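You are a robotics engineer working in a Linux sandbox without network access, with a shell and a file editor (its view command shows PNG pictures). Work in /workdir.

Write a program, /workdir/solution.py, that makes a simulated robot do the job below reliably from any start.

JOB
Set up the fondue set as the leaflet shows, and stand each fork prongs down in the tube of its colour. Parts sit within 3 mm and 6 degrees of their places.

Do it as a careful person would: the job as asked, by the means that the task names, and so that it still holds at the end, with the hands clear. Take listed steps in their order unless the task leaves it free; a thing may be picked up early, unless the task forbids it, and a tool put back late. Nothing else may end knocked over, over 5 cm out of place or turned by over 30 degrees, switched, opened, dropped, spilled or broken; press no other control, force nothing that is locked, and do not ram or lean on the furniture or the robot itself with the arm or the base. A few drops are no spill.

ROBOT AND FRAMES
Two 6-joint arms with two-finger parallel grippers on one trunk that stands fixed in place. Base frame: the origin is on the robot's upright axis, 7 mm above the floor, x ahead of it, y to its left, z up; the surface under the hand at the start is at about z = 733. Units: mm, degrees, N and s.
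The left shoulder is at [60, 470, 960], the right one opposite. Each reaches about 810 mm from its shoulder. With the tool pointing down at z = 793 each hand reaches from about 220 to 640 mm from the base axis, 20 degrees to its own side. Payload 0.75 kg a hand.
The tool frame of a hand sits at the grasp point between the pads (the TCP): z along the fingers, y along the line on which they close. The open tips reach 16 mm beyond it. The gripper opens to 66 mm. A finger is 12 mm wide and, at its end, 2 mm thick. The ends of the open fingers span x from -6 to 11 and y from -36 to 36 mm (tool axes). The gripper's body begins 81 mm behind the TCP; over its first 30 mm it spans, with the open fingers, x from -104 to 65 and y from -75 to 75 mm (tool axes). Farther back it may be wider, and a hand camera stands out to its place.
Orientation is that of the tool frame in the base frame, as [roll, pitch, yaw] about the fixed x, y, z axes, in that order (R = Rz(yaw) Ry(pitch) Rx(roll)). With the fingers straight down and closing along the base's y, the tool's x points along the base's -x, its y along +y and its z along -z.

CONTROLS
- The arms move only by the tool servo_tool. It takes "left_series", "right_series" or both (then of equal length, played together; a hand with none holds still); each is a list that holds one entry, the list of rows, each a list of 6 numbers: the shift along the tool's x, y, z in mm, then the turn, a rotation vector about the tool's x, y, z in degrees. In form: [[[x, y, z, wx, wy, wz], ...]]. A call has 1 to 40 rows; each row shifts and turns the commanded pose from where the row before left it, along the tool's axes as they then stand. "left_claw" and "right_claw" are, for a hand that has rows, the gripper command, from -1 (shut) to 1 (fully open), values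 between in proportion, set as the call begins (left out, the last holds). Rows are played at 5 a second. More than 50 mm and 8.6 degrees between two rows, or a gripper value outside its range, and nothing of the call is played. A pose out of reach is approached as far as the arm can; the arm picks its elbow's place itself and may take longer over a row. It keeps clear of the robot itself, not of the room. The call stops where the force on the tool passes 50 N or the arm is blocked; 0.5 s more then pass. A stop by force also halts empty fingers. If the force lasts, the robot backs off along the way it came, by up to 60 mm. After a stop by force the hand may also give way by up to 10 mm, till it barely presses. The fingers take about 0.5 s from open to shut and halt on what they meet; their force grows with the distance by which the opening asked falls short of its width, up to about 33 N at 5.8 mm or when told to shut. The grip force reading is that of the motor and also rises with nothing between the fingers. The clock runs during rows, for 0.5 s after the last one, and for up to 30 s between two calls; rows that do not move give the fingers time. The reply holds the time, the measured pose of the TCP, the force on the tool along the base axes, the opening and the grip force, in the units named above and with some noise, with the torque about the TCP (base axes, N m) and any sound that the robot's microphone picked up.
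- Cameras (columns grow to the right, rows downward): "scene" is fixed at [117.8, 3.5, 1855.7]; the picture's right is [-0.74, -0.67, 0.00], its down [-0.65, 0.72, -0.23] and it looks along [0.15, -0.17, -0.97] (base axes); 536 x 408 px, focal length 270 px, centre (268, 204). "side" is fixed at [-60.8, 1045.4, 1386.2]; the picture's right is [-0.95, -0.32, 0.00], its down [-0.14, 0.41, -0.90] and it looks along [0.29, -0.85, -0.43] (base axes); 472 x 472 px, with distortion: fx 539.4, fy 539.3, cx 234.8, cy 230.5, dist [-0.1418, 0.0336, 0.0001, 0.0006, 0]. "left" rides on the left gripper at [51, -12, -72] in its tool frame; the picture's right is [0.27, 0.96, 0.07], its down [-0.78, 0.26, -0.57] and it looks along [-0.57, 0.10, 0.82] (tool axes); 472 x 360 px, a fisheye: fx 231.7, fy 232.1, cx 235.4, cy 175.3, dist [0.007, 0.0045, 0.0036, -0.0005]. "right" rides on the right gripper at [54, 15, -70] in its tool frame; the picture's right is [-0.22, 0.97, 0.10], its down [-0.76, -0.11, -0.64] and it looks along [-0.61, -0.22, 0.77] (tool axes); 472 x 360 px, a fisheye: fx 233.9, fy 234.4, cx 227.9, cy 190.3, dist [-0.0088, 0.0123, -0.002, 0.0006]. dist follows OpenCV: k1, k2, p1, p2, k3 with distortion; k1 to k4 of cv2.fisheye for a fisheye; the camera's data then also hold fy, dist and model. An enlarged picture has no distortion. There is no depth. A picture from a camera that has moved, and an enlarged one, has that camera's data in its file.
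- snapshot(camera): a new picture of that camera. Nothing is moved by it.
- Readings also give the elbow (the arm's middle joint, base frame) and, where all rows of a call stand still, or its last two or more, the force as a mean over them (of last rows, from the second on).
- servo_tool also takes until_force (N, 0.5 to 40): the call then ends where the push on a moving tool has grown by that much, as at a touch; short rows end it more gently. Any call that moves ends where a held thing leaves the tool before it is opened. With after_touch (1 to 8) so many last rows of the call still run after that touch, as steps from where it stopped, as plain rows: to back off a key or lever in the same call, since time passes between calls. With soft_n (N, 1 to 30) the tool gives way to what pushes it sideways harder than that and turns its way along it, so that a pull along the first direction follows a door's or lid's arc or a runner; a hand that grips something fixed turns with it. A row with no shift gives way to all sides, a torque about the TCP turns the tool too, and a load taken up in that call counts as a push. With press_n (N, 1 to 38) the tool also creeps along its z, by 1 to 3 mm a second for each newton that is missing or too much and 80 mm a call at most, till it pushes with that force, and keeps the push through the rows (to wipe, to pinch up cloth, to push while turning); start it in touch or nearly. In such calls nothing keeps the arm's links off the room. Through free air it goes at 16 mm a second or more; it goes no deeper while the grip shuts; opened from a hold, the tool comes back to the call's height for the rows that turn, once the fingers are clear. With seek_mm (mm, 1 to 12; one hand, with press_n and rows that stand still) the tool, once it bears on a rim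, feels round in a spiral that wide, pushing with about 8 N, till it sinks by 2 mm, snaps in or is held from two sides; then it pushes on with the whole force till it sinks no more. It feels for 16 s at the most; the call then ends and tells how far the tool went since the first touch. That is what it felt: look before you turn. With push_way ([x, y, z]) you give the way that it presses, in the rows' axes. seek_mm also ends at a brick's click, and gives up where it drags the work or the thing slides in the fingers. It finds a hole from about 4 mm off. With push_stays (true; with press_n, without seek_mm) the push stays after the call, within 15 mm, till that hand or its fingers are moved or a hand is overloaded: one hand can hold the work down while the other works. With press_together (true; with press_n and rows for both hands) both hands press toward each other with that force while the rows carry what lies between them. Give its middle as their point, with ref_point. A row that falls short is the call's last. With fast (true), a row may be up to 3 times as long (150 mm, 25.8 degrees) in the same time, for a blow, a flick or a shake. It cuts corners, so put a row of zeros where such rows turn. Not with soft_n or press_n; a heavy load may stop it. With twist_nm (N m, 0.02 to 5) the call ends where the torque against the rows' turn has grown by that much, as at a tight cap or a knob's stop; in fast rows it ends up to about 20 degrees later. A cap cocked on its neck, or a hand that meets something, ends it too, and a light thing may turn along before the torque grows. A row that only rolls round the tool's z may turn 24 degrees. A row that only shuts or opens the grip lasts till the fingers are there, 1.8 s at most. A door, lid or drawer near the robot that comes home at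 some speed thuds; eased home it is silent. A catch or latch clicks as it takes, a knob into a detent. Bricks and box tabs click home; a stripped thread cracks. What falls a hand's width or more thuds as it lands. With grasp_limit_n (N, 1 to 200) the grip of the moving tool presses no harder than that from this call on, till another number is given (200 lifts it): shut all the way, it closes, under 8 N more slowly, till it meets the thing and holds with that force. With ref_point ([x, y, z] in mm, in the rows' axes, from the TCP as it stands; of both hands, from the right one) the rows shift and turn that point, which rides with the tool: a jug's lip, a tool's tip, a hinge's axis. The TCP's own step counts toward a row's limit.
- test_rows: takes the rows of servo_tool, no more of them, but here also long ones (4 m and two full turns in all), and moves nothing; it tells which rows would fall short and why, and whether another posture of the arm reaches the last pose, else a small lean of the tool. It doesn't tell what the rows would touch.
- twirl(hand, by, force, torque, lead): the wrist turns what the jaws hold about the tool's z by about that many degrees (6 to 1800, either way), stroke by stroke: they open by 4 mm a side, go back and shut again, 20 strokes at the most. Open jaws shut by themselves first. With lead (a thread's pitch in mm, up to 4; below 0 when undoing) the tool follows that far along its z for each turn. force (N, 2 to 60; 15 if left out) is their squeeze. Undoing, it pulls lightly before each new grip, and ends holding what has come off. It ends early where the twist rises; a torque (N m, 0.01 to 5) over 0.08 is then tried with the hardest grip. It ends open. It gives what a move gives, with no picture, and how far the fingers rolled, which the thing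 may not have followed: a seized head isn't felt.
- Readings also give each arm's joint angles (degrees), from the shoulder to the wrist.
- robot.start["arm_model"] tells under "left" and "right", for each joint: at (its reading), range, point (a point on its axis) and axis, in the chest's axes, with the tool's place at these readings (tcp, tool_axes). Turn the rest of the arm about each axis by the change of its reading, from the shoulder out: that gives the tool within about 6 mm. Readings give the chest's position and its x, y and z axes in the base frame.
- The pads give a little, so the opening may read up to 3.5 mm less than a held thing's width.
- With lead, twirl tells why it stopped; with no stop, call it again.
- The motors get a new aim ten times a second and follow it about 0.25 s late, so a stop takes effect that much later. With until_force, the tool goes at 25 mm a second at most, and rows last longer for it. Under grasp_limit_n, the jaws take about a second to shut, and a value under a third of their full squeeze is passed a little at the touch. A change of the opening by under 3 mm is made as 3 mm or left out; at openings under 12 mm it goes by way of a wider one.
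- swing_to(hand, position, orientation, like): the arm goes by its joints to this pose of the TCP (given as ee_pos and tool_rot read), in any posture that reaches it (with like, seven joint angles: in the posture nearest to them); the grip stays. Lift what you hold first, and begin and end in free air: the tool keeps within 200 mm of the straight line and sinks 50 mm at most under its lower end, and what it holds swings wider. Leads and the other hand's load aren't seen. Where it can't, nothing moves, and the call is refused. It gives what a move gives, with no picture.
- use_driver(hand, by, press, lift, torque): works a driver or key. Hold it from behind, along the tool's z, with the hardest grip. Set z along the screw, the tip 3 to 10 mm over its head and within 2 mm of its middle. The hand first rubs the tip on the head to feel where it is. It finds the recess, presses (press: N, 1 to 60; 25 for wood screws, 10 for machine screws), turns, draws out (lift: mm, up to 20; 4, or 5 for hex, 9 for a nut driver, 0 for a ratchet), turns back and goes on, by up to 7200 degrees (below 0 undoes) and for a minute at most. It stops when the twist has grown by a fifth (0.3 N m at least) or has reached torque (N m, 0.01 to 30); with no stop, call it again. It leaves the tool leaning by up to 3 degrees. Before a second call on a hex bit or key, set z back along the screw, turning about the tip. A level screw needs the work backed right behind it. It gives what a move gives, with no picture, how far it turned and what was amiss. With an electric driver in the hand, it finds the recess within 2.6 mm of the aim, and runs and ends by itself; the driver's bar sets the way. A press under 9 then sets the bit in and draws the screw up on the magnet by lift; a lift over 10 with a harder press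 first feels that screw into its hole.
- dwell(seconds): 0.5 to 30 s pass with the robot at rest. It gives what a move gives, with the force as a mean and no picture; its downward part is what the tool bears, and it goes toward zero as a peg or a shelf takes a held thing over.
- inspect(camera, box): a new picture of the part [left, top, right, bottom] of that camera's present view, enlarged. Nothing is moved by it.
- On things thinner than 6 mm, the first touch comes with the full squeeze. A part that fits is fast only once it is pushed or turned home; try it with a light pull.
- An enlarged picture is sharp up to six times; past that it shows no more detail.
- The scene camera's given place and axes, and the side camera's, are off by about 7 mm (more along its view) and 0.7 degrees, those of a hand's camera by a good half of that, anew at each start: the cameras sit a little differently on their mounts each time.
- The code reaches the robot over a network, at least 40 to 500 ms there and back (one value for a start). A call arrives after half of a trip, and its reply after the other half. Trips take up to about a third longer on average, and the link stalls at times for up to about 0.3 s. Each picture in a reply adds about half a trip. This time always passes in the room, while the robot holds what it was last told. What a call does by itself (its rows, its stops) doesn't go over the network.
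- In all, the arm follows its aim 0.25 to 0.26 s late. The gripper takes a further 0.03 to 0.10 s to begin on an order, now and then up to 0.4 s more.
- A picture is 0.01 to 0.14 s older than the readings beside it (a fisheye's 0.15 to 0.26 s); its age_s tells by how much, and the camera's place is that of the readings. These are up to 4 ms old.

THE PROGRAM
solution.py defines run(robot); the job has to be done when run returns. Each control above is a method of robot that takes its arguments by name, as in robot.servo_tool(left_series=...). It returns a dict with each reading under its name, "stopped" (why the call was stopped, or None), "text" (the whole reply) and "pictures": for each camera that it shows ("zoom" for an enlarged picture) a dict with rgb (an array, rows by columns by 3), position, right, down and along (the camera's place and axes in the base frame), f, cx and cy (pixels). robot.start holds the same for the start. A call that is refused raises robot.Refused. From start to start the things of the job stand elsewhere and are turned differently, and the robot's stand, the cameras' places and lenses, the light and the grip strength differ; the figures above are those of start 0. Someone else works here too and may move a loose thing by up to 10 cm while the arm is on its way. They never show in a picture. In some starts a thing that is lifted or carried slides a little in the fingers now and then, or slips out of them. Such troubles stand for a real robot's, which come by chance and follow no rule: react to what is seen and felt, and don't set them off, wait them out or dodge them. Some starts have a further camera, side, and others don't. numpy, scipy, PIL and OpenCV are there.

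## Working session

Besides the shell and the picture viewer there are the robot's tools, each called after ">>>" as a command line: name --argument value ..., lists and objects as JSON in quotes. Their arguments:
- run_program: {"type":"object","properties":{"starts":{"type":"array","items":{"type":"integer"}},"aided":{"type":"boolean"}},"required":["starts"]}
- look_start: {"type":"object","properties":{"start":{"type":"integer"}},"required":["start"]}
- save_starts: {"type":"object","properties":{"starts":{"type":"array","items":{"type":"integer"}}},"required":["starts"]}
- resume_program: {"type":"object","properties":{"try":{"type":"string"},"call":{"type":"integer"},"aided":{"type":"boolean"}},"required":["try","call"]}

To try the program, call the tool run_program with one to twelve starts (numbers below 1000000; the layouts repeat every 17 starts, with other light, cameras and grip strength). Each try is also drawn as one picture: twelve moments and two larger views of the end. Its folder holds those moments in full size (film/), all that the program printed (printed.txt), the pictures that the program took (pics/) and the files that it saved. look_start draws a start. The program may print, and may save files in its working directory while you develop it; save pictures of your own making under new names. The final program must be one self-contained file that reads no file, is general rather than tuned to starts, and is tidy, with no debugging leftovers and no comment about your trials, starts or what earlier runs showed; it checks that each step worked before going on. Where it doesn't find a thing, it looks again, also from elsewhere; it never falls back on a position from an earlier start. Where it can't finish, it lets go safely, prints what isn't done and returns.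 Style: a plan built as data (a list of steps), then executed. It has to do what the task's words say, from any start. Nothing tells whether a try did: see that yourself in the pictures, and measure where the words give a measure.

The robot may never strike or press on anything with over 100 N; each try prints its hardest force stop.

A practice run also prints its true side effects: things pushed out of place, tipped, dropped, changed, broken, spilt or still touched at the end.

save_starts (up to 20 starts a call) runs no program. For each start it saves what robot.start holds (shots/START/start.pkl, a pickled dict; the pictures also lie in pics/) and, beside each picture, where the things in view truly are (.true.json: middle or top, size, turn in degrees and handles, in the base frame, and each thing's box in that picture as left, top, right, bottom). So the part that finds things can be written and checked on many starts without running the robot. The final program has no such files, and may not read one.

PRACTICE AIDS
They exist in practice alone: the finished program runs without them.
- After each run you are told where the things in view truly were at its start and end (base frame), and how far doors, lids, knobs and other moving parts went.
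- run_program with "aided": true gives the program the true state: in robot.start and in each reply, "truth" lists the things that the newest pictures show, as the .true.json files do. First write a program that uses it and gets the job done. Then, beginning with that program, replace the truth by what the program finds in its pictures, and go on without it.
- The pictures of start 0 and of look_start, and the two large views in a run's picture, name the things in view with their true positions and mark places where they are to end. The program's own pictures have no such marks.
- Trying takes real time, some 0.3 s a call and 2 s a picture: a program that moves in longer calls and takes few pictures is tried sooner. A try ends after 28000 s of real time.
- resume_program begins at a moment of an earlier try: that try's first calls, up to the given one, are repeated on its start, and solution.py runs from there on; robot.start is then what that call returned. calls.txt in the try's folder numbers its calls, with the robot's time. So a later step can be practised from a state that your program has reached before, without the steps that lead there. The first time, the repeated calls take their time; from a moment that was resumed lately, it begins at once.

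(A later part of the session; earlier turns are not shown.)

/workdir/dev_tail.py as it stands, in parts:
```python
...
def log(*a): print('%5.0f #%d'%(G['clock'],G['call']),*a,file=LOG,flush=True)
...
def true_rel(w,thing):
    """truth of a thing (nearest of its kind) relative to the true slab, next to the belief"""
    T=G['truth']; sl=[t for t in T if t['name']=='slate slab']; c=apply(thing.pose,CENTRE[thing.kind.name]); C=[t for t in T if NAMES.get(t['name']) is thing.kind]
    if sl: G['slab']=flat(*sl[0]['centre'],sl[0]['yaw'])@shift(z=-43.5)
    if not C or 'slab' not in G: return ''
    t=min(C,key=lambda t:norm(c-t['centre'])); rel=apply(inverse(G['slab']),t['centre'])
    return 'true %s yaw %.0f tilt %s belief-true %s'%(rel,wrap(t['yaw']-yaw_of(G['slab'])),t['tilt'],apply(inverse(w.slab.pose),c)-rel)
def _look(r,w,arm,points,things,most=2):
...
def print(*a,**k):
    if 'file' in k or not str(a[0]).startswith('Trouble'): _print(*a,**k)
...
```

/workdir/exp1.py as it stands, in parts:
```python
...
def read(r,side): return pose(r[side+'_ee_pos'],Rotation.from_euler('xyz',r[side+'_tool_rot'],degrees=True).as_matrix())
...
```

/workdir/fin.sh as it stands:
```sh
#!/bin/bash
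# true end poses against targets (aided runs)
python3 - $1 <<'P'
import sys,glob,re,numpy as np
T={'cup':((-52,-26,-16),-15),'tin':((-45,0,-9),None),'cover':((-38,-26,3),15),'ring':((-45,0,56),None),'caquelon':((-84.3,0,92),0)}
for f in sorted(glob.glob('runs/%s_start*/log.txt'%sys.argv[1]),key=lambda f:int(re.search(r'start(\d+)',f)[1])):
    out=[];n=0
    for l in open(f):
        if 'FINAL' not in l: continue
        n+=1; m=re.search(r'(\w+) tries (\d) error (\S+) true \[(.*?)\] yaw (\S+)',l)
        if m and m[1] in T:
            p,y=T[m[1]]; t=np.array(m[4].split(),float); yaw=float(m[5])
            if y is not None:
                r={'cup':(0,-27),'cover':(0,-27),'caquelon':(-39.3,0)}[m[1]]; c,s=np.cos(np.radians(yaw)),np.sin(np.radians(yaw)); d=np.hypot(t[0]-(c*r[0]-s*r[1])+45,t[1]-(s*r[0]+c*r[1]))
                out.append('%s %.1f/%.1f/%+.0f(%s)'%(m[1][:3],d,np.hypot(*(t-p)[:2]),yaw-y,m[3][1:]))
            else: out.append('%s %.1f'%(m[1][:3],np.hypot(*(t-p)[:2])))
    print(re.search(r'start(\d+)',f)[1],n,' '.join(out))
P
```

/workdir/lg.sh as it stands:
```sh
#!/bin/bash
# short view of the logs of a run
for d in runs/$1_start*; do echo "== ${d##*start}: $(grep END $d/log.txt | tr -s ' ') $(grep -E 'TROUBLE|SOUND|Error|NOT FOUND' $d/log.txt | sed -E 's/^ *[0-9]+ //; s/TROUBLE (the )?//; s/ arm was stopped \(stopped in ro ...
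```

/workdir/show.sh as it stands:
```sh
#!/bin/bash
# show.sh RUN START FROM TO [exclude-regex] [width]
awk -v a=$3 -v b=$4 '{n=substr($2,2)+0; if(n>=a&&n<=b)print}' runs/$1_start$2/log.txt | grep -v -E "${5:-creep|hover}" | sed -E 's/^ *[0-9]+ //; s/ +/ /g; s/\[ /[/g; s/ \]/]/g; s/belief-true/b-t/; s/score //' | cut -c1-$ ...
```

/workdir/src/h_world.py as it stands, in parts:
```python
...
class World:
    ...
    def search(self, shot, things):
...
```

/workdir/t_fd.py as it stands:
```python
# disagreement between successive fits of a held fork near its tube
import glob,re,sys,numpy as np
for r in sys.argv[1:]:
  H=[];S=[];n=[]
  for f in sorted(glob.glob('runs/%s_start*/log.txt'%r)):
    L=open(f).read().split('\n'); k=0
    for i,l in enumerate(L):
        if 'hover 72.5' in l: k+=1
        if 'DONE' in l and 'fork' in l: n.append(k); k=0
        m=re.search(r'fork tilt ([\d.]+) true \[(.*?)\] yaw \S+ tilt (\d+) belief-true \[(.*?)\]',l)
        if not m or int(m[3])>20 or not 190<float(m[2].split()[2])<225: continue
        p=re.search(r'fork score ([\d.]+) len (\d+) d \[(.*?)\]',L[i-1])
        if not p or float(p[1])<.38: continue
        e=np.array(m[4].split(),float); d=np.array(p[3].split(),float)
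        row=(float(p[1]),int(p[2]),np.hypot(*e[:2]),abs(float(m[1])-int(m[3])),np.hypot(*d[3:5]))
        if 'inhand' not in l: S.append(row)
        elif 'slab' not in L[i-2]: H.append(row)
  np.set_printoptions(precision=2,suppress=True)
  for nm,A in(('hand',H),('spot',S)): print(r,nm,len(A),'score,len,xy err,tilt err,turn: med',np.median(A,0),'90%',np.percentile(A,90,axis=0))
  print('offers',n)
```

>>> run_program --starts '[55,61,59,58,57,53,64,65,66,67,68,69]' --aided true

```text
start 55: the program ran to its end; ended at 1619 s after 1105 calls; force stops 0; side effects: none; picture: runs/045_start55/film.png
truly, at the start (base frame, mm): slate slab middle [515.0, -206.0, 775.0], turned -113.0 degrees; burner cup middle [333.0, -193.0, 742.0], turned 149.0 degrees; fuel paste tin middle [317.0, -329.0, 745.0], turned 64.0 degrees; burner cover middle [349.0, -19.0, 739.0], turned -15.0 degrees; stove leg middle [300.0, -448.0, 781.0], turned -49.0 degrees; stove leg middle [292.0, -489.0, 781.0], turned -78.0 degrees; stove leg middle [285.0, -531.0, 781.0], turned -134.0 degrees; iron ring middle [561.0, 109.0, 746.0], turned 67.0 degrees; small caquelon middle [488.0, -586.0, 765.0], turned 29.0 degrees; long fork middle [483.0, 188.0, 737.0], turned -111.0 degrees; long fork middle [442.0, 163.0, 737.0], turned -110.0 degrees; long fork middle [382.0, 157.0, 737.0], turned -104.0 degrees; long fork middle [331.0, 144.0, 737.0], turned -100.0 degrees; wooden rest middle [562.0, 105.0, 737.0], turned -124.0 degrees; leg block middle [292.0, -489.0, 744.0], turned -100.0 degrees
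truly, at the end (base frame, mm): slate slab middle [590.0, -156.0, 775.0], turned -111.0 degrees; burner cup middle [584.0, -99.0, 759.0], turned -126.0 degrees; fuel paste tin middle [606.0, -115.0, 766.0], turned -108.0 degrees; burner cover middle [580.0, -112.0, 778.0], turned -96.0 degrees; stove leg middle [555.0, -155.0, 793.0], turned -97.0 degrees; stove leg middle [596.0, -49.0, 793.0], turned -122.0 degrees; stove leg middle [668.0, -137.0, 793.0], turned 156.0 degrees; iron ring middle [606.0, -114.0, 831.0], turned 9.0 degrees; small caquelon middle [620.0, -77.0, 867.0], turned -111.0 degrees; long fork middle [616.0, -281.0, 851.0], turned -96.0 degrees; long fork middle [489.0, -237.0, 851.0], turned 129.0 degrees; long fork middle [571.0, -269.0, 851.0], turned -95.0 degrees; long fork middle [524.0, -251.0, 851.0], turned 145.0 degrees; leg block middle [292.0, -490.0, 744.0], turned -100.0 degrees
The fondue set is set up.

start 61: the program ran to its end; ended at 1715 s after 1207 calls; force stops 0; side effects: none; picture: runs/045_start61/film.png
truly, at the start (base frame, mm): slate slab middle [589.0, -117.0, 780.0], turned -91.0 degrees; burner cup middle [346.0, -156.0, 747.0], turned 173.0 degrees; fuel paste tin middle [451.0, -310.0, 750.0], turned -51.0 degrees; burner cover middle [358.0, -29.0, 744.0], turned 57.0 degrees; stove leg middle [467.0, -402.0, 786.0], turned -102.0 degrees; stove leg middle [468.0, -444.0, 786.0], turned 35.0 degrees; stove leg middle [469.0, -486.0, 786.0], turned 162.0 degrees; iron ring middle [623.0, 125.0, 751.0], turned 100.0 degrees; small caquelon middle [716.0, -427.0, 770.0], turned 2.0 degrees; long fork middle [424.0, 169.0, 742.0], turned -101.0 degrees; long fork middle [396.0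, 185.0, 742.0], turned -95.0 degrees; long fork middle [282.0, 171.0, 742.0], turned -87.0 degrees; long fork middle [333.0, 225.0, 742.0], turned -73.0 degrees; leg block middle [468.0, -444.0, 749.0], turned -89.0 degrees; wooden rest middle [625.0, 130.0, 742.0], turned -104.0 degrees
truly, at the end (base frame, mm): slate slab middle [584.0, -118.0, 780.0], turned -90.0 degrees; burner cup middle [558.0, -66.0, 764.0], turned -105.0 degrees; fuel paste tin middle [584.0, -73.0, 771.0], turned 7.0 degrees; burner cover middle [557.0, -80.0, 783.0], turned -74.0 degrees; stove leg middle [650.0, -73.0, 798.0], turned -18.0 degrees; stove leg middle [550.0, -16.0, 798.0], turned 106.0 degrees; stove leg middle [551.0, -131.0, 798.0], turned -120.0 degrees; iron ring middle [583.0, -74.0, 836.0], turned 30.0 degrees; small caquelon middle [584.0, -34.0, 872.0], turned -90.0 degrees; long fork middle [644.0, -230.0, 856.0], turned 166.0 degrees; long fork middle [512.0, -231.0, 856.0], turned 158.0 degrees; long fork middle [601.0, -229.0, 856.0], turned 152.0 degrees; long fork middle [559.0, -233.0, 856.0], turned 137.0 degrees
The fondue set is set up.

start 59: the program ran to its end; ended at 1829 s after 1102 calls; force stops 0; side effects: none; picture: runs/045_start59/film.png
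truly, at the start (base frame, mm): slate slab middle [553.0, -72.0, 778.0], turned -84.0 degrees; burner cup middle [324.0, -60.0, 746.0], turned -71.0 degrees; fuel paste tin middle [343.0, -275.0, 749.0], turned 35.0 degrees; burner cover middle [381.0, 43.0, 742.0], turned 24.0 degrees; stove leg middle [350.0, -390.0, 784.0], turned -95.0 degrees; stove leg middle [340.0, -431.0, 784.0], turned 130.0 degrees; stove leg middle [329.0, -471.0, 784.0], turned -102.0 degrees; iron ring middle [564.0, 224.0, 749.0], turned 83.0 degrees; small caquelon middle [600.0, -397.0, 768.0], turned -7.0 degrees; long fork middle [276.0, 312.0, 741.0], turned 97.0 degrees; long fork middle [322.0, 255.0, 741.0], turned 93.0 degrees; long fork middle [380.0, 244.0, 741.0], turned 86.0 degrees; long fork middle [433.0, 269.0, 741.0], turned 76.0 degrees; wooden rest middle [566.0, 219.0, 741.0], turned -112.0 degrees; leg block middle [340.0, -431.0, 747.0], turned -105.0 degrees
truly, at the end (base frame, mm): slate slab middle [554.0, -72.0, 778.0], turned -84.0 degrees; burner cup middle [522.0, -22.0, 763.0], turned -101.0 degrees; fuel paste tin middle [549.0, -27.0, 770.0], turned 177.0 degrees; burner cover middle [525.0, -37.0, 781.0], turned -69.0 degrees; stove leg middle [522.0, -88.0, 796.0], turned -151.0 degrees; stove leg middle [510.0, 26.0, 796.0], turned 62.0 degrees; stove leg middle [614.0, -20.0, 796.0], turned -141.0 degrees; iron ring middle [549.0, -28.0, 834.0], turned 36.0 degrees; small caquelon middle [546.0, 12.0, 870.0], turned -84.0 degrees; long fork middle [631.0, -181.0, 855.0], turned -112.0 degrees; long fork middle [502.0, -196.0, 854.0], turned -78.0 degrees; long fork middle [587.0, -180.0, 855.0], turned -96.0 degrees; long fork middle [544.0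, -188.0, 855.0], turned -82.0 degrees; leg block middle [339.0, -430.0, 747.0], turned -105.0 degrees
The fondue set is set up.

start 58: the program ran to its end; ended at 1649 s after 1124 calls; force stops 0; side effects: none; picture: runs/045_start58/film.png
truly, at the start (base frame, mm): slate slab middle [634.0, -161.0, 782.0], turned -107.0 degrees; burner cup middle [452.0, -151.0, 750.0], turned -100.0 degrees; fuel paste tin middle [441.0, -282.0, 753.0], turned -127.0 degrees; burner cover middle [443.0, -8.0, 746.0], turned 160.0 degrees; stove leg middle [404.0, -379.0, 788.0], turned -172.0 degrees; stove leg middle [421.0, -418.0, 788.0], turned -131.0 degrees; stove leg middle [438.0, -456.0, 788.0], turned -89.0 degrees; iron ring middle [656.0, 147.0, 753.0], turned 92.0 degrees; small caquelon middle [594.0, -505.0, 772.0], turned 93.0 degrees; long fork middle [456.0, 189.0, 745.0], turned -103.0 degrees; long fork middle [500.0, 160.0, 745.0], turned -94.0 degrees; long fork middle [534.0, 99.0, 745.0], turned -92.0 degrees; long fork middle [412.0, 184.0, 745.0], turned -91.0 degrees; leg block middle [421.0, -418.0, 751.0], turned -67.0 degrees; wooden rest middle [654.0, 151.0, 745.0], turned -106.0 degrees
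truly, at the end (base frame, mm): slate slab middle [637.0, -159.0, 782.0], turned -108.0 degrees; burner cup middle [629.0, -101.0, 767.0], turned -123.0 degrees; fuel paste tin middle [652.0, -115.0, 774.0], turned -57.0 degrees; burner cover middle [626.0, -114.0, 785.0], turned -93.0 degrees; stove leg middle [714.0, -136.0, 800.0], turned -63.0 degrees; stove leg middle [637.0, -51.0, 800.0], turned -53.0 degrees; stove leg middle [602.0, -161.0, 800.0], turned -118.0 degrees; iron ring middle [650.0, -116.0, 838.0], turned 12.0 degrees; small caquelon middle [662.0, -78.0, 874.0], turned -107.0 degrees; long fork middle [671.0, -283.0, 858.0], turned -122.0 degrees; long fork middle [542.0, -251.0, 858.0], turned 127.0 degrees; long fork middle [625.0, -273.0, 858.0], turned -99.0 degrees; long fork middle [581.0, -259.0, 858.0], turned 132.0 degrees
The fondue set is set up.

start 57: the program ran to its end; ended at 1983 s after 1069 calls; force stops 0; side effects: none; picture: runs/045_start57/film.png
truly, at the start (base frame, mm): slate slab middle [547.0, -30.0, 781.0], turned -83.0 degrees; burner cup middle [344.0, -82.0, 749.0], turned 34.0 degrees; fuel paste tin middle [441.0, -241.0, 752.0], turned -77.0 degrees; burner cover middle [313.0, 98.0, 745.0], turned 12.0 degrees; stove leg middle [455.0, -372.0, 787.0], turned -111.0 degrees; stove leg middle [464.0, -413.0, 787.0], turned 32.0 degrees; stove leg middle [473.0, -454.0, 787.0], turned -16.0 degrees; iron ring middle [604.0, 241.0, 752.0], turned 108.0 degrees; small caquelon middle [628.0, -323.0, 771.0], turned -5.0 degrees; long fork middle [381.0, 231.0, 744.0], turned -90.0 degrees; long fork middle [338.0, 303.0, 744.0], turned 94.0 degrees; long fork middle [305.0, 322.0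, 744.0], turned 93.0 degrees; long fork middle [438.0, 260.0, 744.0], turned -90.0 degrees; wooden rest middle [602.0, 244.0, 744.0], turned -94.0 degrees; leg block middle [464.0, -413.0, 750.0], turned -78.0 degrees
truly, at the end (base frame, mm): slate slab middle [546.0, -30.0, 781.0], turned -83.0 degrees; burner cup middle [515.0, 19.0, 766.0], turned -98.0 degrees; fuel paste tin middle [541.0, 16.0, 773.0], turned -11.0 degrees; burner cover middle [516.0, 6.0, 784.0], turned -67.0 degrees; stove leg middle [606.0, 23.0, 799.0], turned 116.0 degrees; stove leg middle [500.0, 67.0, 799.0], turned 131.0 degrees; stove leg middle [515.0, -46.0, 799.0], turned -65.0 degrees; iron ring middle [540.0, 15.0, 837.0], turned 37.0 degrees; small caquelon middle [535.0, 55.0, 873.0], turned -82.0 degrees; long fork middle [626.0, -132.0, 857.0], turned 174.0 degrees; long fork middle [498.0, -146.0, 857.0], turned 143.0 degrees; long fork middle [588.0, -138.0, 857.0], turned 158.0 degrees; long fork middle [540.0, -150.0, 857.0], turned -81.0 degrees
The fondue set is set up.

start 53: the program ran to its end; ended at 1621 s after 945 calls; force stops 0; side effects: none; picture: runs/045_start53/film.png
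truly, at the start (base frame, mm): slate slab middle [560.0, -86.0, 777.0], turned -77.0 degrees; burner cup middle [345.0, -143.0, 744.0], turned -177.0 degrees; fuel paste tin middle [405.0, -233.0, 747.0], turned -73.0 degrees; burner cover middle [353.0, 48.0, 741.0], turned -29.0 degrees; stove leg middle [435.0, -406.0, 783.0], turned -150.0 degrees; stove leg middle [425.0, -447.0, 783.0], turned -45.0 degrees; stove leg middle [415.0, -487.0, 783.0], turned 27.0 degrees; iron ring middle [544.0, 169.0, 748.0], turned -54.0 degrees; small caquelon middle [642.0, -370.0, 767.0], turned -102.0 degrees; long fork middle [326.0, 221.0, 739.0], turned 84.0 degrees; long fork middle [281.0, 134.0, 739.0], turned 90.0 degrees; long fork middle [374.0, 223.0, 739.0], turned 96.0 degrees; long fork middle [441.0, 231.0, 739.0], turned 79.0 degrees; wooden rest middle [541.0, 173.0, 739.0], turned -89.0 degrees; leg block middle [425.0, -447.0, 746.0], turned -104.0 degrees
truly, at the end (base frame, mm): slate slab middle [560.0, -86.0, 777.0], turned -77.0 degrees; burner cup middle [523.0, -41.0, 761.0], turned -92.0 degrees; fuel paste tin middle [550.0, -42.0, 768.0], turned 1.0 degrees; burner cover middle [526.0, -55.0, 780.0], turned -63.0 degrees; stove leg middle [531.0, -105.0, 795.0], turned 178.0 degrees; stove leg middle [506.0, 7.0, 795.0], turned -64.0 degrees; stove leg middle [615.0, -28.0, 795.0], turned 10.0 degrees; iron ring middle [550.0, -42.0, 833.0], turned 163.0 degrees; small caquelon middle [541.0, -4.0, 869.0], turned -77.0 degrees; long fork middle [655.0, -182.0, 852.0], turned -107.0 degrees; long fork middle [522.0, -209.0, 853.0], turned -76.0 degrees; long fork middle [608.0, -196.0, 853.0], turned -89.0 degrees; long fork middle [561.0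, -200.0, 853.0], turned -92.0 degrees
The fondue set is set up.

start 64: the program ran to its end; ended at 1877 s after 1046 calls; force stops 0; side effects: none; picture: runs/045_start64/film.png
truly, at the start (base frame, mm): slate slab middle [582.0, -120.0, 777.0], turned -106.0 degrees; burner cup middle [412.0, -115.0, 745.0], turned 169.0 degrees; fuel paste tin middle [368.0, -243.0, 748.0], turned -42.0 degrees; burner cover middle [393.0, 47.0, 741.0], turned -18.0 degrees; stove leg middle [395.0, -330.0, 783.0], turned 54.0 degrees; stove leg middle [396.0, -372.0, 783.0], turned -57.0 degrees; stove leg middle [397.0, -414.0, 783.0], turned -91.0 degrees; iron ring middle [646.0, 162.0, 748.0], turned -82.0 degrees; small caquelon middle [557.0, -469.0, 767.0], turned 16.0 degrees; long fork middle [406.0, 301.0, 740.0], turned -105.0 degrees; long fork middle [529.0, 265.0, 740.0], turned 86.0 degrees; long fork middle [473.0, 239.0, 740.0], turned 77.0 degrees; long fork middle [362.0, 266.0, 740.0], turned -94.0 degrees; leg block middle [396.0, -372.0, 746.0], turned -89.0 degrees; wooden rest middle [644.0, 161.0, 740.0], turned -93.0 degrees
truly, at the end (base frame, mm): slate slab middle [583.0, -120.0, 777.0], turned -106.0 degrees; burner cup middle [573.0, -63.0, 762.0], turned -121.0 degrees; fuel paste tin middle [596.0, -76.0, 769.0], turned 77.0 degrees; burner cover middle [569.0, -77.0, 780.0], turned -91.0 degrees; stove leg middle [659.0, -95.0, 795.0], turned 152.0 degrees; stove leg middle [579.0, -13.0, 795.0], turned 30.0 degrees; stove leg middle [547.0, -123.0, 795.0], turned 13.0 degrees; iron ring middle [595.0, -77.0, 833.0], turned -107.0 degrees; small caquelon middle [606.0, -39.0, 869.0], turned -106.0 degrees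; long fork middle [614.0, -245.0, 853.0], turned -89.0 degrees; long fork middle [488.0, -204.0, 853.0], turned 133.0 degrees; long fork middle [574.0, -234.0, 853.0], turned -106.0 degrees; long fork middle [532.0, -218.0, 853.0], turned 148.0 degrees
The fondue set is set up.

start 65: the program ran to its end; ended at 2060 s after 1334 calls; force stops 0; side effects: none; picture: runs/045_start65/film.png
truly, at the start (base frame, mm): slate slab middle [538.0, -55.0, 783.0], turned -168.0 degrees; burner cup middle [604.0, -226.0, 751.0], turned 100.0 degrees; fuel paste tin middle [336.0, -102.0, 754.0], turned 27.0 degrees; burner cover middle [277.0, 15.0, 747.0], turned 6.0 degrees; stove leg middle [353.0, -265.0, 789.0], turned -135.0 degrees; stove leg middle [345.0, -307.0, 789.0], turned -33.0 degrees; stove leg middle [337.0, -348.0, 789.0], turned 62.0 degrees; iron ring middle [502.0, 176.0, 754.0], turned -84.0 degrees; small caquelon middle [610.0, -434.0, 773.0], turned 125.0 degrees; long fork middle [301.0, 237.0, 746.0], turned -102.0 degrees; long fork middle [392.0, 216.0, 746.0], turned -85.0 degrees; long fork middle [338.0, 117.0, 746.0], turned -95.0 degrees; long fork middle [216.0, 209.0, 746.0], turned -93.0 degrees; wooden rest middle [498.0, 179.0, 746.0], turned -92.0 degrees; leg block middle [345.0, -307.0, 752.0], turned -100.0 degrees
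truly, at the end (base frame, mm): slate slab middle [538.0, -55.0, 783.0], turned -168.0 degrees; burner cup middle [583.0, -18.0, 768.0], turned 177.0 degrees; fuel paste tin middle [582.0, -45.0, 775.0], turned 50.0 degrees; burner cover middle [571.0, -21.0, 786.0], turned -153.0 degrees; stove leg middle [520.0, -26.0, 801.0], turned 61.0 degrees; stove leg middle [596.0, -111.0, 801.0], turned -91.0 degrees; stove leg middle [631.0, -2.0, 801.0], turned -50.0 degrees; iron ring middle [582.0, -46.0, 839.0], turned -168.0 degrees; small caquelon middle [620.0, -39.0, 875.0], turned -169.0 degrees; long fork middle [441.0, -143.0, 859.0], turned -60.0 degrees; long fork middle [415.0, -13.0, 859.0], turned 70.0 degrees; long fork middle [433.0, -105.0, 859.0], turned -66.0 degrees; long fork middle [419.0, -55.0, 859.0], turned 175.0 degrees
The fondue set is set up.

start 66: the program ran to its end; ended at 1541 s after 1104 calls; force stops 0; side effects: fondue fork blue on the floor; fondue fork yellow on the floor; picture: runs/045_start66/film.png
truly, at the start (base frame, mm): slate slab middle [555.0, -44.0, 776.0], turned -91.0 degrees; burner cup middle [342.0, 144.0, 743.0], turned 178.0 degrees; fuel paste tin middle [376.0, -204.0, 746.0], turned 168.0 degrees; burner cover middle [417.0, -18.0, 740.0], turned 172.0 degrees; stove leg middle [404.0, -339.0, 782.0], turned 23.0 degrees; stove leg middle [407.0, -381.0, 782.0], turned 87.0 degrees; stove leg middle [409.0, -422.0, 782.0], turned 108.0 degrees; iron ring middle [571.0, 290.0, 747.0], turned 135.0 degrees; small caquelon middle [603.0, -342.0, 766.0], turned -116.0 degrees; long fork middle [278.0, 357.0, 739.0], turned 98.0 degrees; long fork middle [430.0, 370.0, 739.0],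 turned 89.0 degrees; long fork middle [390.0, 303.0, 739.0], turned 100.0 degrees; long fork middle [359.0, 326.0, 739.0], turned 99.0 degrees; leg block middle [407.0, -381.0, 745.0], turned -87.0 degrees; wooden rest middle [572.0, 286.0, 738.0], turned -46.0 degrees
truly, at the end (base frame, mm): slate slab middle [555.0, -44.0, 776.0], turned -91.0 degrees; burner cup middle [530.0, 9.0, 760.0], turned -106.0 degrees; fuel paste tin middle [557.0, 2.0, 767.0], turned -101.0 degrees; burner cover middle [530.0, -4.0, 779.0], turned -76.0 degrees; stove leg middle [621.0, 1.0, 794.0], turned 106.0 degrees; stove leg middle [523.0, 59.0, 794.0], turned -129.0 degrees; stove leg middle [521.0, -56.0, 794.0], turned -151.0 degrees; iron ring middle [556.0, 1.0, 832.0], turned 149.0 degrees; small caquelon middle [557.0, 41.0, 868.0], turned -91.0 degrees; long fork middle [45.0, 582.0, -1.0], turned -46.0 degrees; long fork middle [497.0, 282.0, 739.0], turned 52.0 degrees; long fork middle [471.0, 274.0, 739.0], turned 55.0 degrees; long fork middle [185.0, 635.0, -1.0], turned -42.0 degrees
Not done: stand the blue fork in its tube; stand the green fork in its tube; stand the yellow fork in its tube; stand the red fork in its tube.

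start 67: the program ran to its end; ended at 1671 s after 918 calls; force stops 0; side effects: none; picture: runs/045_start67/film.png
truly, at the start (base frame, mm): slate slab middle [549.0, -128.0, 781.0], turned -108.0 degrees; burner cup middle [362.0, -114.0, 749.0], turned -102.0 degrees; fuel paste tin middle [321.0, -301.0, 752.0], turned -157.0 degrees; burner cover middle [378.0, 32.0, 745.0], turned 105.0 degrees; stove leg middle [336.0, -377.0, 787.0], turned -7.0 degrees; stove leg middle [332.0, -419.0, 787.0], turned 129.0 degrees; stove leg middle [327.0, -461.0, 787.0], turned -21.0 degrees; iron ring middle [617.0, 174.0, 752.0], turned 95.0 degrees; small caquelon middle [554.0, -388.0, 771.0], turned -28.0 degrees; long fork middle [319.0, 203.0, 744.0], turned 83.0 degrees; long fork middle [350.0, 212.0, 744.0], turned -95.0 degrees; long fork middle [419.0, 212.0, 744.0], turned -85.0 degrees; long fork middle [471.0, 154.0, 744.0], turned 84.0 degrees; leg block middle [332.0, -419.0, 750.0], turned -96.0 degrees; wooden rest middle [620.0, 176.0, 744.0], turned -108.0 degrees
truly, at the end (base frame, mm): slate slab middle [549.0, -127.0, 781.0], turned -108.0 degrees; burner cup middle [541.0, -70.0, 766.0], turned -123.0 degrees; fuel paste tin middle [563.0, -85.0, 773.0], turned -55.0 degrees; burner cover middle [536.0, -84.0, 784.0], turned -93.0 degrees; stove leg middle [514.0, -129.0, 799.0], turned -78.0 degrees; stove leg middle [549.0, -20.0, 799.0], turned -3.0 degrees; stove leg middle [625.0, -105.0, 799.0], turned -168.0 degrees; iron ring middle [563.0, -85.0, 837.0], turned 132.0 degrees; small caquelon middle [575.0, -48.0, 873.0], turned -108.0 degrees; long fork middle [575.0, -251.0, 857.0], turned 146.0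 degrees; long fork middle [453.0, -214.0, 857.0], turned 148.0 degrees; long fork middle [532.0, -244.0, 857.0], turned 133.0 degrees; long fork middle [498.0, -230.0, 857.0], turned 148.0 degrees; leg block middle [331.0, -420.0, 750.0], turned -96.0 degrees
The fondue set is set up.

start 68: the program ran to its end; ended at 1549 s after 955 calls; force stops 0; side effects: none; picture: runs/045_start68/film.png
truly, at the start (base frame, mm): slate slab middle [469.0, -141.0, 777.0], turned 60.0 degrees; burner cup middle [236.0, -132.0, 744.0], turned -96.0 degrees; fuel paste tin middle [240.0, -341.0, 747.0], turned -70.0 degrees; burner cover middle [274.0, 34.0, 741.0], turned 176.0 degrees; stove leg middle [264.0, -453.0, 783.0], turned -73.0 degrees; stove leg middle [243.0, -489.0, 783.0], turned 43.0 degrees; stove leg middle [222.0, -525.0, 783.0], turned 84.0 degrees; iron ring middle [460.0, 202.0, 748.0], turned 83.0 degrees; small caquelon middle [485.0, -463.0, 767.0], turned -136.0 degrees; long fork middle [279.0, 237.0, 739.0], turned -88.0 degrees; long fork middle [228.0, 217.0, 739.0], turned -88.0 degrees; long fork middle [347.0, 163.0, 739.0], turned -92.0 degrees; long fork middle [311.0, 220.0, 739.0], turned -95.0 degrees; wooden rest middle [464.0, 202.0, 739.0], turned -111.0 degrees; leg block middle [243.0, -489.0, 746.0], turned -120.0 degrees
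truly, at the end (base frame, mm): slate slab middle [471.0, -140.0, 777.0], turned 59.0 degrees; burner cup middle [467.0, -198.0, 761.0], turned 44.0 degrees; fuel paste tin middle [449.0, -179.0, 768.0], turned -146.0 degrees; burner cover middle [474.0, -187.0, 780.0], turned 74.0 degrees; stove leg middle [447.0, -245.0, 795.0], turned -30.0 degrees; stove leg middle [392.0, -145.0, 795.0], turned -16.0 degrees; stove leg middle [506.0, -146.0, 795.0], turned -96.0 degrees; iron ring middle [449.0, -178.0, 833.0], turned -61.0 degrees; small caquelon middle [429.0, -212.0, 869.0], turned 59.0 degrees; long fork middle [471.0, -5.0, 853.0], turned 178.0 degrees; long fork middle [584.0, -77.0, 853.0], turned 165.0 degrees; long fork middle [510.0, -28.0, 853.0], turned 163.0 degrees; long fork middle [551.0, -49.0, 853.0], turned 101.0 degrees; leg block middle [239.0, -489.0, 746.0], turned -122.0 degrees
The fondue set is set up.

start 69: the program ran to its end; ended at 1617 s after 1018 calls; force stops 0; side effects: none; picture: runs/045_start69/film.png
truly, at the start (base frame, mm): slate slab middle [549.0, -80.0, 782.0], turned -78.0 degrees; burner cup middle [376.0, -150.0, 749.0], turned 120.0 degrees; fuel paste tin middle [356.0, -282.0, 752.0], turned 31.0 degrees; burner cover middle [338.0, -12.0, 746.0], turned -145.0 degrees; stove leg middle [388.0, -404.0, 788.0], turned 178.0 degrees; stove leg middle [376.0, -445.0, 788.0], turned -36.0 degrees; stove leg middle [364.0, -485.0, 788.0], turned 86.0 degrees; iron ring middle [573.0, 199.0, 753.0], turned 104.0 degrees; small caquelon middle [590.0, -385.0, 772.0], turned -138.0 degrees; long fork middle [286.0, 196.0, 744.0], turned 98.0 degrees; long fork middle [441.0, 258.0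, 744.0], turned -76.0 degrees; long fork middle [324.0, 271.0, 744.0], turned -81.0 degrees; long fork middle [373.0, 223.0, 744.0], turned 89.0 degrees; leg block middle [376.0, -445.0, 751.0], turned -106.0 degrees; wooden rest middle [576.0, 196.0, 744.0], turned -86.0 degrees
truly, at the end (base frame, mm): slate slab middle [547.0, -82.0, 782.0], turned -77.0 degrees; burner cup middle [510.0, -38.0, 766.0], turned -91.0 degrees; fuel paste tin middle [537.0, -38.0, 773.0], turned 135.0 degrees; burner cover middle [513.0, -50.0, 785.0], turned -62.0 degrees; stove leg middle [517.0, -102.0, 800.0], turned 165.0 degrees; stove leg middle [491.0, 9.0, 800.0], turned -63.0 degrees; stove leg middle [600.0, -24.0, 800.0], turned 11.0 degrees; iron ring middle [537.0, -38.0, 838.0], turned 163.0 degrees; small caquelon middle [527.0, -1.0, 874.0], turned -76.0 degrees; long fork middle [631.0, -177.0, 858.0], turned 179.0 degrees; long fork middle [512.0, -210.0, 858.0], turned -75.0 degrees; long fork middle [599.0, -186.0, 858.0], turned -89.0 degrees; long fork middle [556.0, -196.0, 858.0], turned -74.0 degrees; leg block middle [376.0, -445.0, 751.0], turned -106.0 degrees
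The fondue set is set up.
```

```bash
cd /workdir && ./lg.sh 045 8 | cut -c1-420; ./fin.sh 045; python3 t_fd.py 045; grep -h COLOUR runs/045_*/log.txt | awk '{print $4,$5,$NF}' | sort | uniq -c
```

```text
== 53:  1616 #945 END real 1689 
   cup* 0.2/0.9;   offers+1
== 55:  1618 #1105 END real 1681 #41 slab isn't where it was;
   rest 3.6/1.1;   offers+1
== 57:  1978 #1069 END real 1952 #66 burner cup isn't where it was;
   cup* 0.0/0.9;   offers+2
== 58:  1647 #1124 END real 1745 
   cup* 0.2/1.0;  cov 0.59  offers+0
== 59:  1827 #1102 END real 1846 
   cup* 0.0/1.2;   offers+2
== 61:  1714 #1207 END real 1843 
   cup* 0.1/1.1;  cup 0.80  offers+1
== 64:  1871 #1046 END real 1838 
   cup* 0.1/1.0;   offers+4
== 65:  2058 #1334 END real 2213 #499 stove leg doesn't go into its place;
    cov 0.54  offers+22
== 66:  1525 #1104 END real 1768 #508 SOUND heard: thud, thud;#509 SOUND heard: thud, thud, thud;#509 left stop 21 slip;#520 find blue fork NOT FOUND;#615 find blue fork NOT FOUND;#692 find blue fork NOT FOUND;#705 blue fork isn't where it was;#715 find blue fork NOT FOUND;
   cup* 0.0/0.7; red 8.1/0.2; gree 8.2/0.6;   offers+-4
== 67:  1667 #918 END real 1687 
     offers+0
== 68:  1544 #955 END real 1630 #727 yellow fork isn't where it was;
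   cup* 0.0/1.0; bloc 3.2/1.6;  cov 0.54  offers+0
== 69:  1614 #1018 END real 1692 #192 burner cover isn't where it was;#490 fingers don't get down to the iron ring;
     offers+0
53 12 cup 0.3/0.2/+0(.32) tin 0.2 cov 0.6/0.2/-1(.30) rin 0.2 caq 0.1/0.1/+0(.11)
55 12 cup 0.9/0.9/+0(.14) tin 1.0 cov 1.1/1.0/+0(.29) rin 0.1 caq 0.4/0.4/+0(.15)
57 12 cup 1.3/1.3/+0(.31) tin 1.4 cov 1.9/1.5/+1(.44) rin 0.6 caq 1.4/1.5/+1(.41)
58 12 cup 0.9/0.9/+0(.29) tin 1.7 cov 2.2/2.1/+0(.59) rin 0.9 caq 0.8/1.4/+1(.22)
59 12 cup 0.8/1.3/-2(.37) tin 0.4 cov 0.9/0.8/+0(.43) rin 0.8 caq 0.8/0.8/+0(.39)
61 12 cup 0.1/0.0/+0(.27) tin 0.0 cov 1.1/1.0/+1(.14) rin 1.4 caq 0.3/0.3/+0(.32)
64 12 cup 0.8/0.7/+0(.29) tin 1.0 cov 0.9/0.9/+0(.21) rin 0.5 caq 0.2/0.2/+0(.26)
65 12 cup 0.8/0.9/+0(.26) tin 0.6 cov 1.3/1.4/+0(.54) rin 0.3 caq 1.1/1.6/-1(.40)
66 8 cup 0.6/0.6/+0(.16) tin 1.6 cov 1.6/1.6/+0(.27) rin 0.2 caq 0.9/0.9/+0(.14)
67 12 cup 0.9/0.9/+0(.28) tin 0.8 cov 1.2/1.1/+0(.29) rin 0.8 caq 1.1/1.1/+0(.17)
68 12 cup 0.4/0.4/+0(.16) tin 1.2 cov 1.0/1.1/+0(.54) rin 1.3 caq 1.5/1.5/+0(.14)
69 12 cup 0.3/0.8/+1(.24) tin 0.2 cov 0.8/0.8/+0(.35) rin 0.2 caq 1.1/1.6/+1(.20)
045 hand 60 score,len,xy err,tilt err,turn: med [ 0.82 97.    1.01  0.35  0.05] 90% [  1.   129.7    2.42   0.8    1.04]
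045 spot 86 score,len,xy err,tilt err,turn: med [  0.69 273.     0.74   0.3    0.14] 90% [  0.82 326.5    1.61   0.5    1.14]
offers [1, 1, 1, 1, 1, 1, 1, 1, 1, 1, 1, 1, 1, 1, 1, 1, 1, 1, 1, 1, 1, 1, 1, 1, 1, 1, 1, 1, 1, 1, 1, 1, 1, 1, 1, 1, 1, 1, 1, 1, 1, 1, 1, 1]
      2 blue False hand
      1 blue True top
     52 yellow False top
     20 yellow True top
```

```bash
cd /workdir && grep -E "MOVE.*fork|TROUBLE|SOUND|find.*fork|COLOUR.*True" runs/045_start66/log.txt | sed -E 's/^ *[0-9]+ //; s/ +/ /g; s/\[ /[/g; s/ \]/]/g; s/belief-true/b-t/; s/array//' | grep -v survey | cut -c1-130 | head -36
```

```text
#11 find red fork (([433.5, 377.5, 739.5]), 90, 'true [-411.8 -132.2 6.5] yaw -180 tilt 90 b-t [-1.6 1.8 -2.5]')
#11 find yellow fork (([359.9, 335.5, 739.4]), 90, 'true [-366.5 -202.4 6.5] yaw -170 tilt 90 b-t [-2.1 1.7 -3.2]')
#11 find green fork (([389.8, 314.1, 739.2]), 90, 'true [-344.1 -171. 6.5] yaw -169 tilt 90 b-t [-2.3 2. -3.8]')
#11 find blue fork (([277.4, 364.9, 739.3]), 90, 'true [-396.1 -284. 6.5] yaw -171 tilt 90 b-t [2. 2.2 -5.]')
#508 SOUND heard: thud, thud
#509 SOUND heard: thud, thud, thud
#509 TROUBLE the left arm was stopped (stopped in row 21 (left hand): the held thing left the tool; the commanded pose is now the 
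#520 COLOUR blue True 0.00 score 0.46 10 [2.3 4.1] top
#520 find red fork (([490.5, 284.5, 738.1]), 90, 'true [-318.8 -69.6 6.5] yaw 53 tilt 90 b-t [-1.3 1.8 -1.3]')
#520 find yellow fork (([238.5, 410.7, 738.2]), 90, 'true [-312.3 -97.5 6.5] yaw -137 tilt 90 b-t [-142.3 -221. -2.4]')
#520 find green fork (([462.7, 277.9, 738.]), 90, 'true [-312.3 -97.5 6.5] yaw -137 tilt 90 b-t [-1. 1.8 -1.6]')
#520 find blue fork NOT FOUND
#615 COLOUR yellow True 0.08 score 0.46 10 [2.2 4.] top
#615 find blue fork NOT FOUND
#692 COLOUR yellow True 0.08 score 0.46 10 [2.2 4.] top
#692 find blue fork NOT FOUND
#698 find blue fork (([267.6, -243.2, 738.1]), 90, 'true [-316.5 -89.5 6.5] yaw 146 tilt 90 b-t [515.5 -193.6 -1.4]')
#699 MOVE blue fork right cost 3.1 grasp 5 final real 1177
#705 TROUBLE the blue fork isn't where it was
#715 find blue fork NOT FOUND
#721 find blue fork NOT FOUND
#728 find blue fork NOT FOUND
#735 find blue fork NOT FOUND
#742 find blue fork NOT FOUND
#749 find blue fork (([725.6, -17.1, 740.8]), 88, 'true [-324.9 -63.7 6.5] yaw 143 tilt 90 b-t [304. 233.8 3.]')
#750 TROUBLE there is no way to grip the blue fork and to put it in its place
#759 COLOUR yellow True 0.08 score 0.46 10 [2.2 4.1] top
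#759 find blue fork NOT FOUND
#759 TROUBLE there is no way to grip the green fork and to put it in its place
#768 COLOUR yellow True 0.08 score 0.46 10 [2.2 4.1] top
#768 find blue fork NOT FOUND
#768 TROUBLE there is no way to grip the green fork and to put it in its place
#777 COLOUR yellow True 0.08 score 0.46 10 [2.2 4.1] top
#777 find blue fork NOT FOUND
#777 MOVE yellow fork left cost 9.0 grasp 32 [332.8 74.8 738.1] real 1290
#781 TROUBLE the yellow fork isn't where it was
```

```bash
cd /workdir && ./show.sh 045 66 488 521 "creep|hover|slab tilt|COLOUR|find" 170 | head -30; sed -n 503,511p runs/045_start66/calls.txt
```

```text
#489 survey slab 0.59/2619, leaf 0.62/1678, caqu 0.65/1275, ring 0.76/1121, rest 0.58/661, bloc 0.75/526, cove* 0.54/667, cup* 0.47/141, tin* 0.00/0, red 0.69/563, yell 0
#489 MOVE iron ring left cost 10.9 grasp 107 final real 789
#490 travel left err [2.4 0.5 -1.1] q [-8 35 101 -60 15 -108] open 41.7
#493 pic 126 iron ring 0.70 len 282 d [-0.2 -1.2 0.3 0. 0.1 0.1] 
#493 pic 127 iron ring 0.71 len 187 d [0. -0.1 -0. 0. 0. 0.] 
#493 iron ring tilt 0.1 true [-334.2 10.2 14.5] yaw -134 tilt 0 b-t [0. 1.4 -0.4]
#498 pic 128 iron ring 0.76 len 331 d [0.1 -0.4 0.1 0. 0. 0.] 
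#498 pic 129 iron ring 0.77 len 248 d [0. -0.1 -0. 0. 0. 0.] 
#498 iron ring tilt 0.2 true [-334.2 10.2 14.5] yaw -134 tilt 0 b-t [0.1 1.4 -0.3]
#501 sink [-0.7 0.2 -1.]
#502 grip 0 -> 26.0 24.1
#503 straight err [1.1 -0.3 0.5] 0.1 open 26.0
#506 pic 130 iron ring 0.80 len 306 d [1.3 0.3 -1.4 0.2 -1.2 0.3] 
#506 pic 131 iron ring 0.83 len 230 d [0.1 -0.1 -0.2 -0.1 0.1 -0.1] 
#506 iron ring tilt 1.0 true [-335.3 12.2 58.5] yaw -134 tilt 1 b-t [1.1 1.7 -0.1]
#508 STOPPED [7.8, -4.5, 0.6] [30.0, 56.7, 0.0, 42.9, -8.2, 116.1, -3.7] 0.0
#508 SOUND heard: thud, thud
#508 REGAIN left [0.1 -0.2 0.1 0.5 0.1 -0.5 0. 0. -0.2 -0.2 0.1 -0.2]
#509 SOUND heard: thud, thud, thud
#509 TROUBLE the left arm was stopped (stopped in row 21 (left hand): the held thing left the tool; the commanded pose is now the measured one)
#510 grip 12.0 -> 12.0 0.0
#520 survey slab 0.59/2619, leaf 0.62/1678, caqu 0.65/1275, rest 0.60/1145 MOVED 2.4 0.7, bloc 0.75/526, cove* 0.55/667, cup* 0.45/141, tin* 0.00/0, red 0.00/626, yell 0.
#520 MOVE iron ring left cost 16.1 grasp 115 [402.4 100.4 744.1] DRAG real 860
#521 travel left err [-2.1 0.1 -0.7] q [-31 26 109 2 44 -33] open 42.0
503 739.5 s servo_tool
504 740.6 s dwell
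505 740.7 s inspect
506 740.8 s inspect
507 750.1 s servo_tool
508 755.2 s servo_tool
509 756.0 s swing_to
510 757.4 s servo_tool
511 763.6 s servo_tool
```

```bash
cd /workdir && cat > t_sl.py <<'E'
import glob,re,collections
N=collections.Counter(); runs=0
for f in sorted(glob.glob('runs/0[2-4]*_start*/log.txt')):
    if int(f[5:8])<24: continue
    mv=None; runs+=1; last=''
    for l in open(f):
        w=l.split()
        if len(w)<3: continue
        if w[2]=='MOVE': mv=re.sub(r'cost \S+|real.*|\[.*\]|burner |iron |stove |fuel ','',' '.join(w[3:])); tg=None
        if w[2]=='grip' and w[3]=='0' and mv: tg=float(w[0]); N[mv.split()[0] if 'fork' not in mv else 'fork']+=1
        if w[2]=='TROUBLE' and ('left the' in l) and mv: print(f[5:-8],' '.join(mv.split()),'after',last,re.findall(r'row \d+',l))
        if w[2] in('travel','straight','hover','sink','grip'): last=w[2]
print(runs,N)
E
python3 t_sl.py | grep -v -E "^0(39|40)_" | tail -42
```

```text
028_start12 cover right grasp 10 final after straight ['row 7']
028_start12 cover right grasp 11 final after grip ['row 12']
028_start13 cover right grasp 11 final after grip ['row 8']
028_start13 cover right grasp 11 final after grip ['row 15']
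028_start13 cover right grasp 11 final after grip ['row 10']
028_start13 cover right grasp 11 final after grip ['row 12']
028_start13 cover right grasp 11 final after grip ['row 12']
028_start2 cover right grasp 11 final after straight ['row 5']
028_start2 cover right grasp 11 final after grip ['row 12']
028_start2 cover right grasp 11 final after grip ['row 11']
029_start4 ring left grasp 24 after straight ['row 14']
030_start5 ring right grasp 69 final after grip ['row 9']
032_start20 ring right grasp 41 final after straight ['row 5']
032_start33 ring right grasp 113 final after grip ['row 11']
032_start33 ring right grasp 69 final after grip ['row 15']
034_start22 ring right grasp 69 final after straight ['row 6']
036_start37 cover left grasp 4 after straight ['row 28']
036_start46 ring left grasp 169 after grip ['row 12']
036_start46 ring left grasp 168 after grip ['row 12']
036_start46 ring left grasp 40 after grip ['row 11']
036_start46 ring left grasp 123 after grip ['row 12']
036_start46 ring left grasp 118 after grip ['row 11']
036_start46 ring left grasp 173 after grip ['row 10']
036_start50 ring right grasp 113 final after grip ['row 9']
036_start50 ring right grasp 29 final after grip ['row 11']
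036_start50 ring right grasp 69 final after grip ['row 11']
036_start50 ring right grasp 30 final after grip ['row 11']
036_start50 ring right grasp 112 final after grip ['row 12']
036_start50 ring right grasp 35 final after grip ['row 11']
038_start46 ring right grasp 115 after grip ['row 9']
038_start46 ring right grasp 126 after grip ['row 10']
038_start46 ring right grasp 29 final after grip ['row 10']
038_start46 ring right grasp 84 final after grip ['row 11']
038_start46 ring left grasp 38 after grip ['row 8']
038_start46 ring left grasp 27 after grip ['row 11']
038_start49 cup left grasp 7 final after grip ['row 8']
041_start46 cover right grasp 11 final after grip ['row 8']
041_start46 ring right grasp 126 DRAG after straight ['row 5']
041_start48 cover right grasp 18 final after grip ['row 9']
041_start48 ring left grasp 57 after grip ['row 9']
045_start66 ring left grasp 107 final after straight ['row 21']
135 Counter({'fork': 622, 'leg': 321, 'cover': 236, 'ring': 234, 'caquelon': 141, 'cup': 133, 'tin': 118})
```

View /workdir/runs/045_start66/film.png

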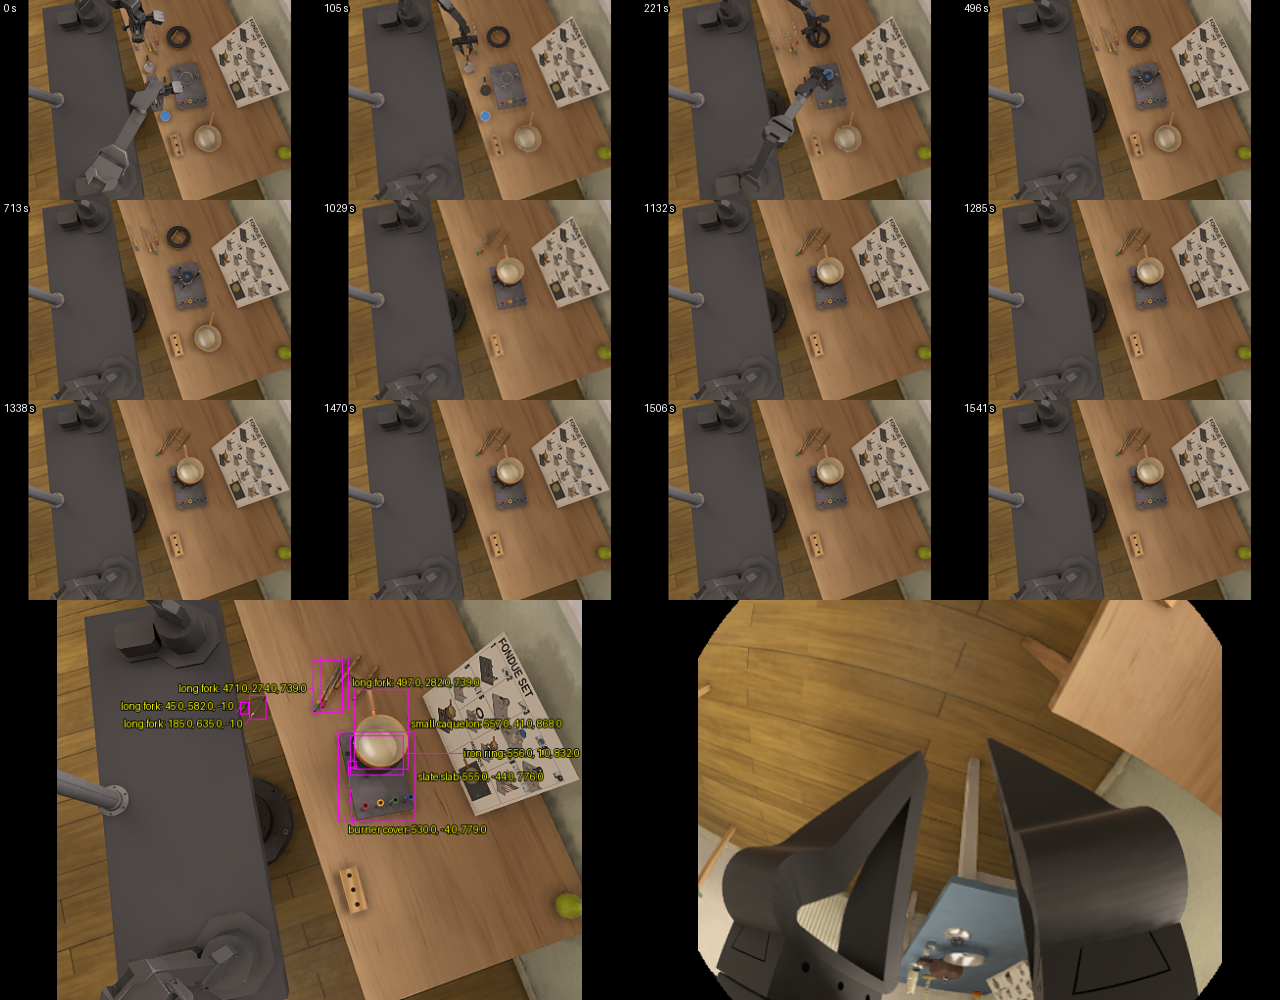

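```bash
cd /workdir && for s in 53 55 57 58 59 61 64 65 66 67 68 69; do python3 - $s <<'E'
import sys,re,numpy as np
s=sys.argv[1]; L=open('/workdir/runs/045_start%s/log.txt'%s).read().split('\n'); mv=''; out=[]
for i,l in enumerate(L):
    if ' MOVE ' in l: mv=l.split()[4]
    m=re.search(r'#(\d+) SHIFT \w+ (\w+) \[(.*?)\] (\w+) since (\d+)',l)
    if m:
        v=np.array(m[3].split(),float)
        if np.hypot(*v[:2])>1.5 or abs(v[3])>1.5:
            nx=next(x for x in L[i+1:] if 'SHIFT' not in x).split()[2]
            out.append('#%s(%d) %s %s in %s %s'%(m[1],int(m[1])-int(m[5]),m[2],v.astype(int),mv,nx))
print(s,'; '.join(out[:6]))
E
done
```

```text
53 
55 
57 
58 #329(1) slab [2 1 0 0] in leg creep
59 #366(1) cover [ 1 -3  0  6] in leg creep
61 #149(1) cup [ 0 -1  0  2] in cup grip; #361(1) cover [-2 -1  0  0] in leg creep; #369(1) cover [-1 -2  0  0] in leg creep; #369(1) cup [-1 -2  0  0] in leg creep; #369(1) slab [-1 -3  0 -1] in leg creep; #370(1) cover [-2  0  0  0] in leg creep
64 
65 
66 
67 #346(1) cup [2 0 0 0] in leg creep; #347(1) cup [-2 -1  0  0] in leg creep
68 
69 
```

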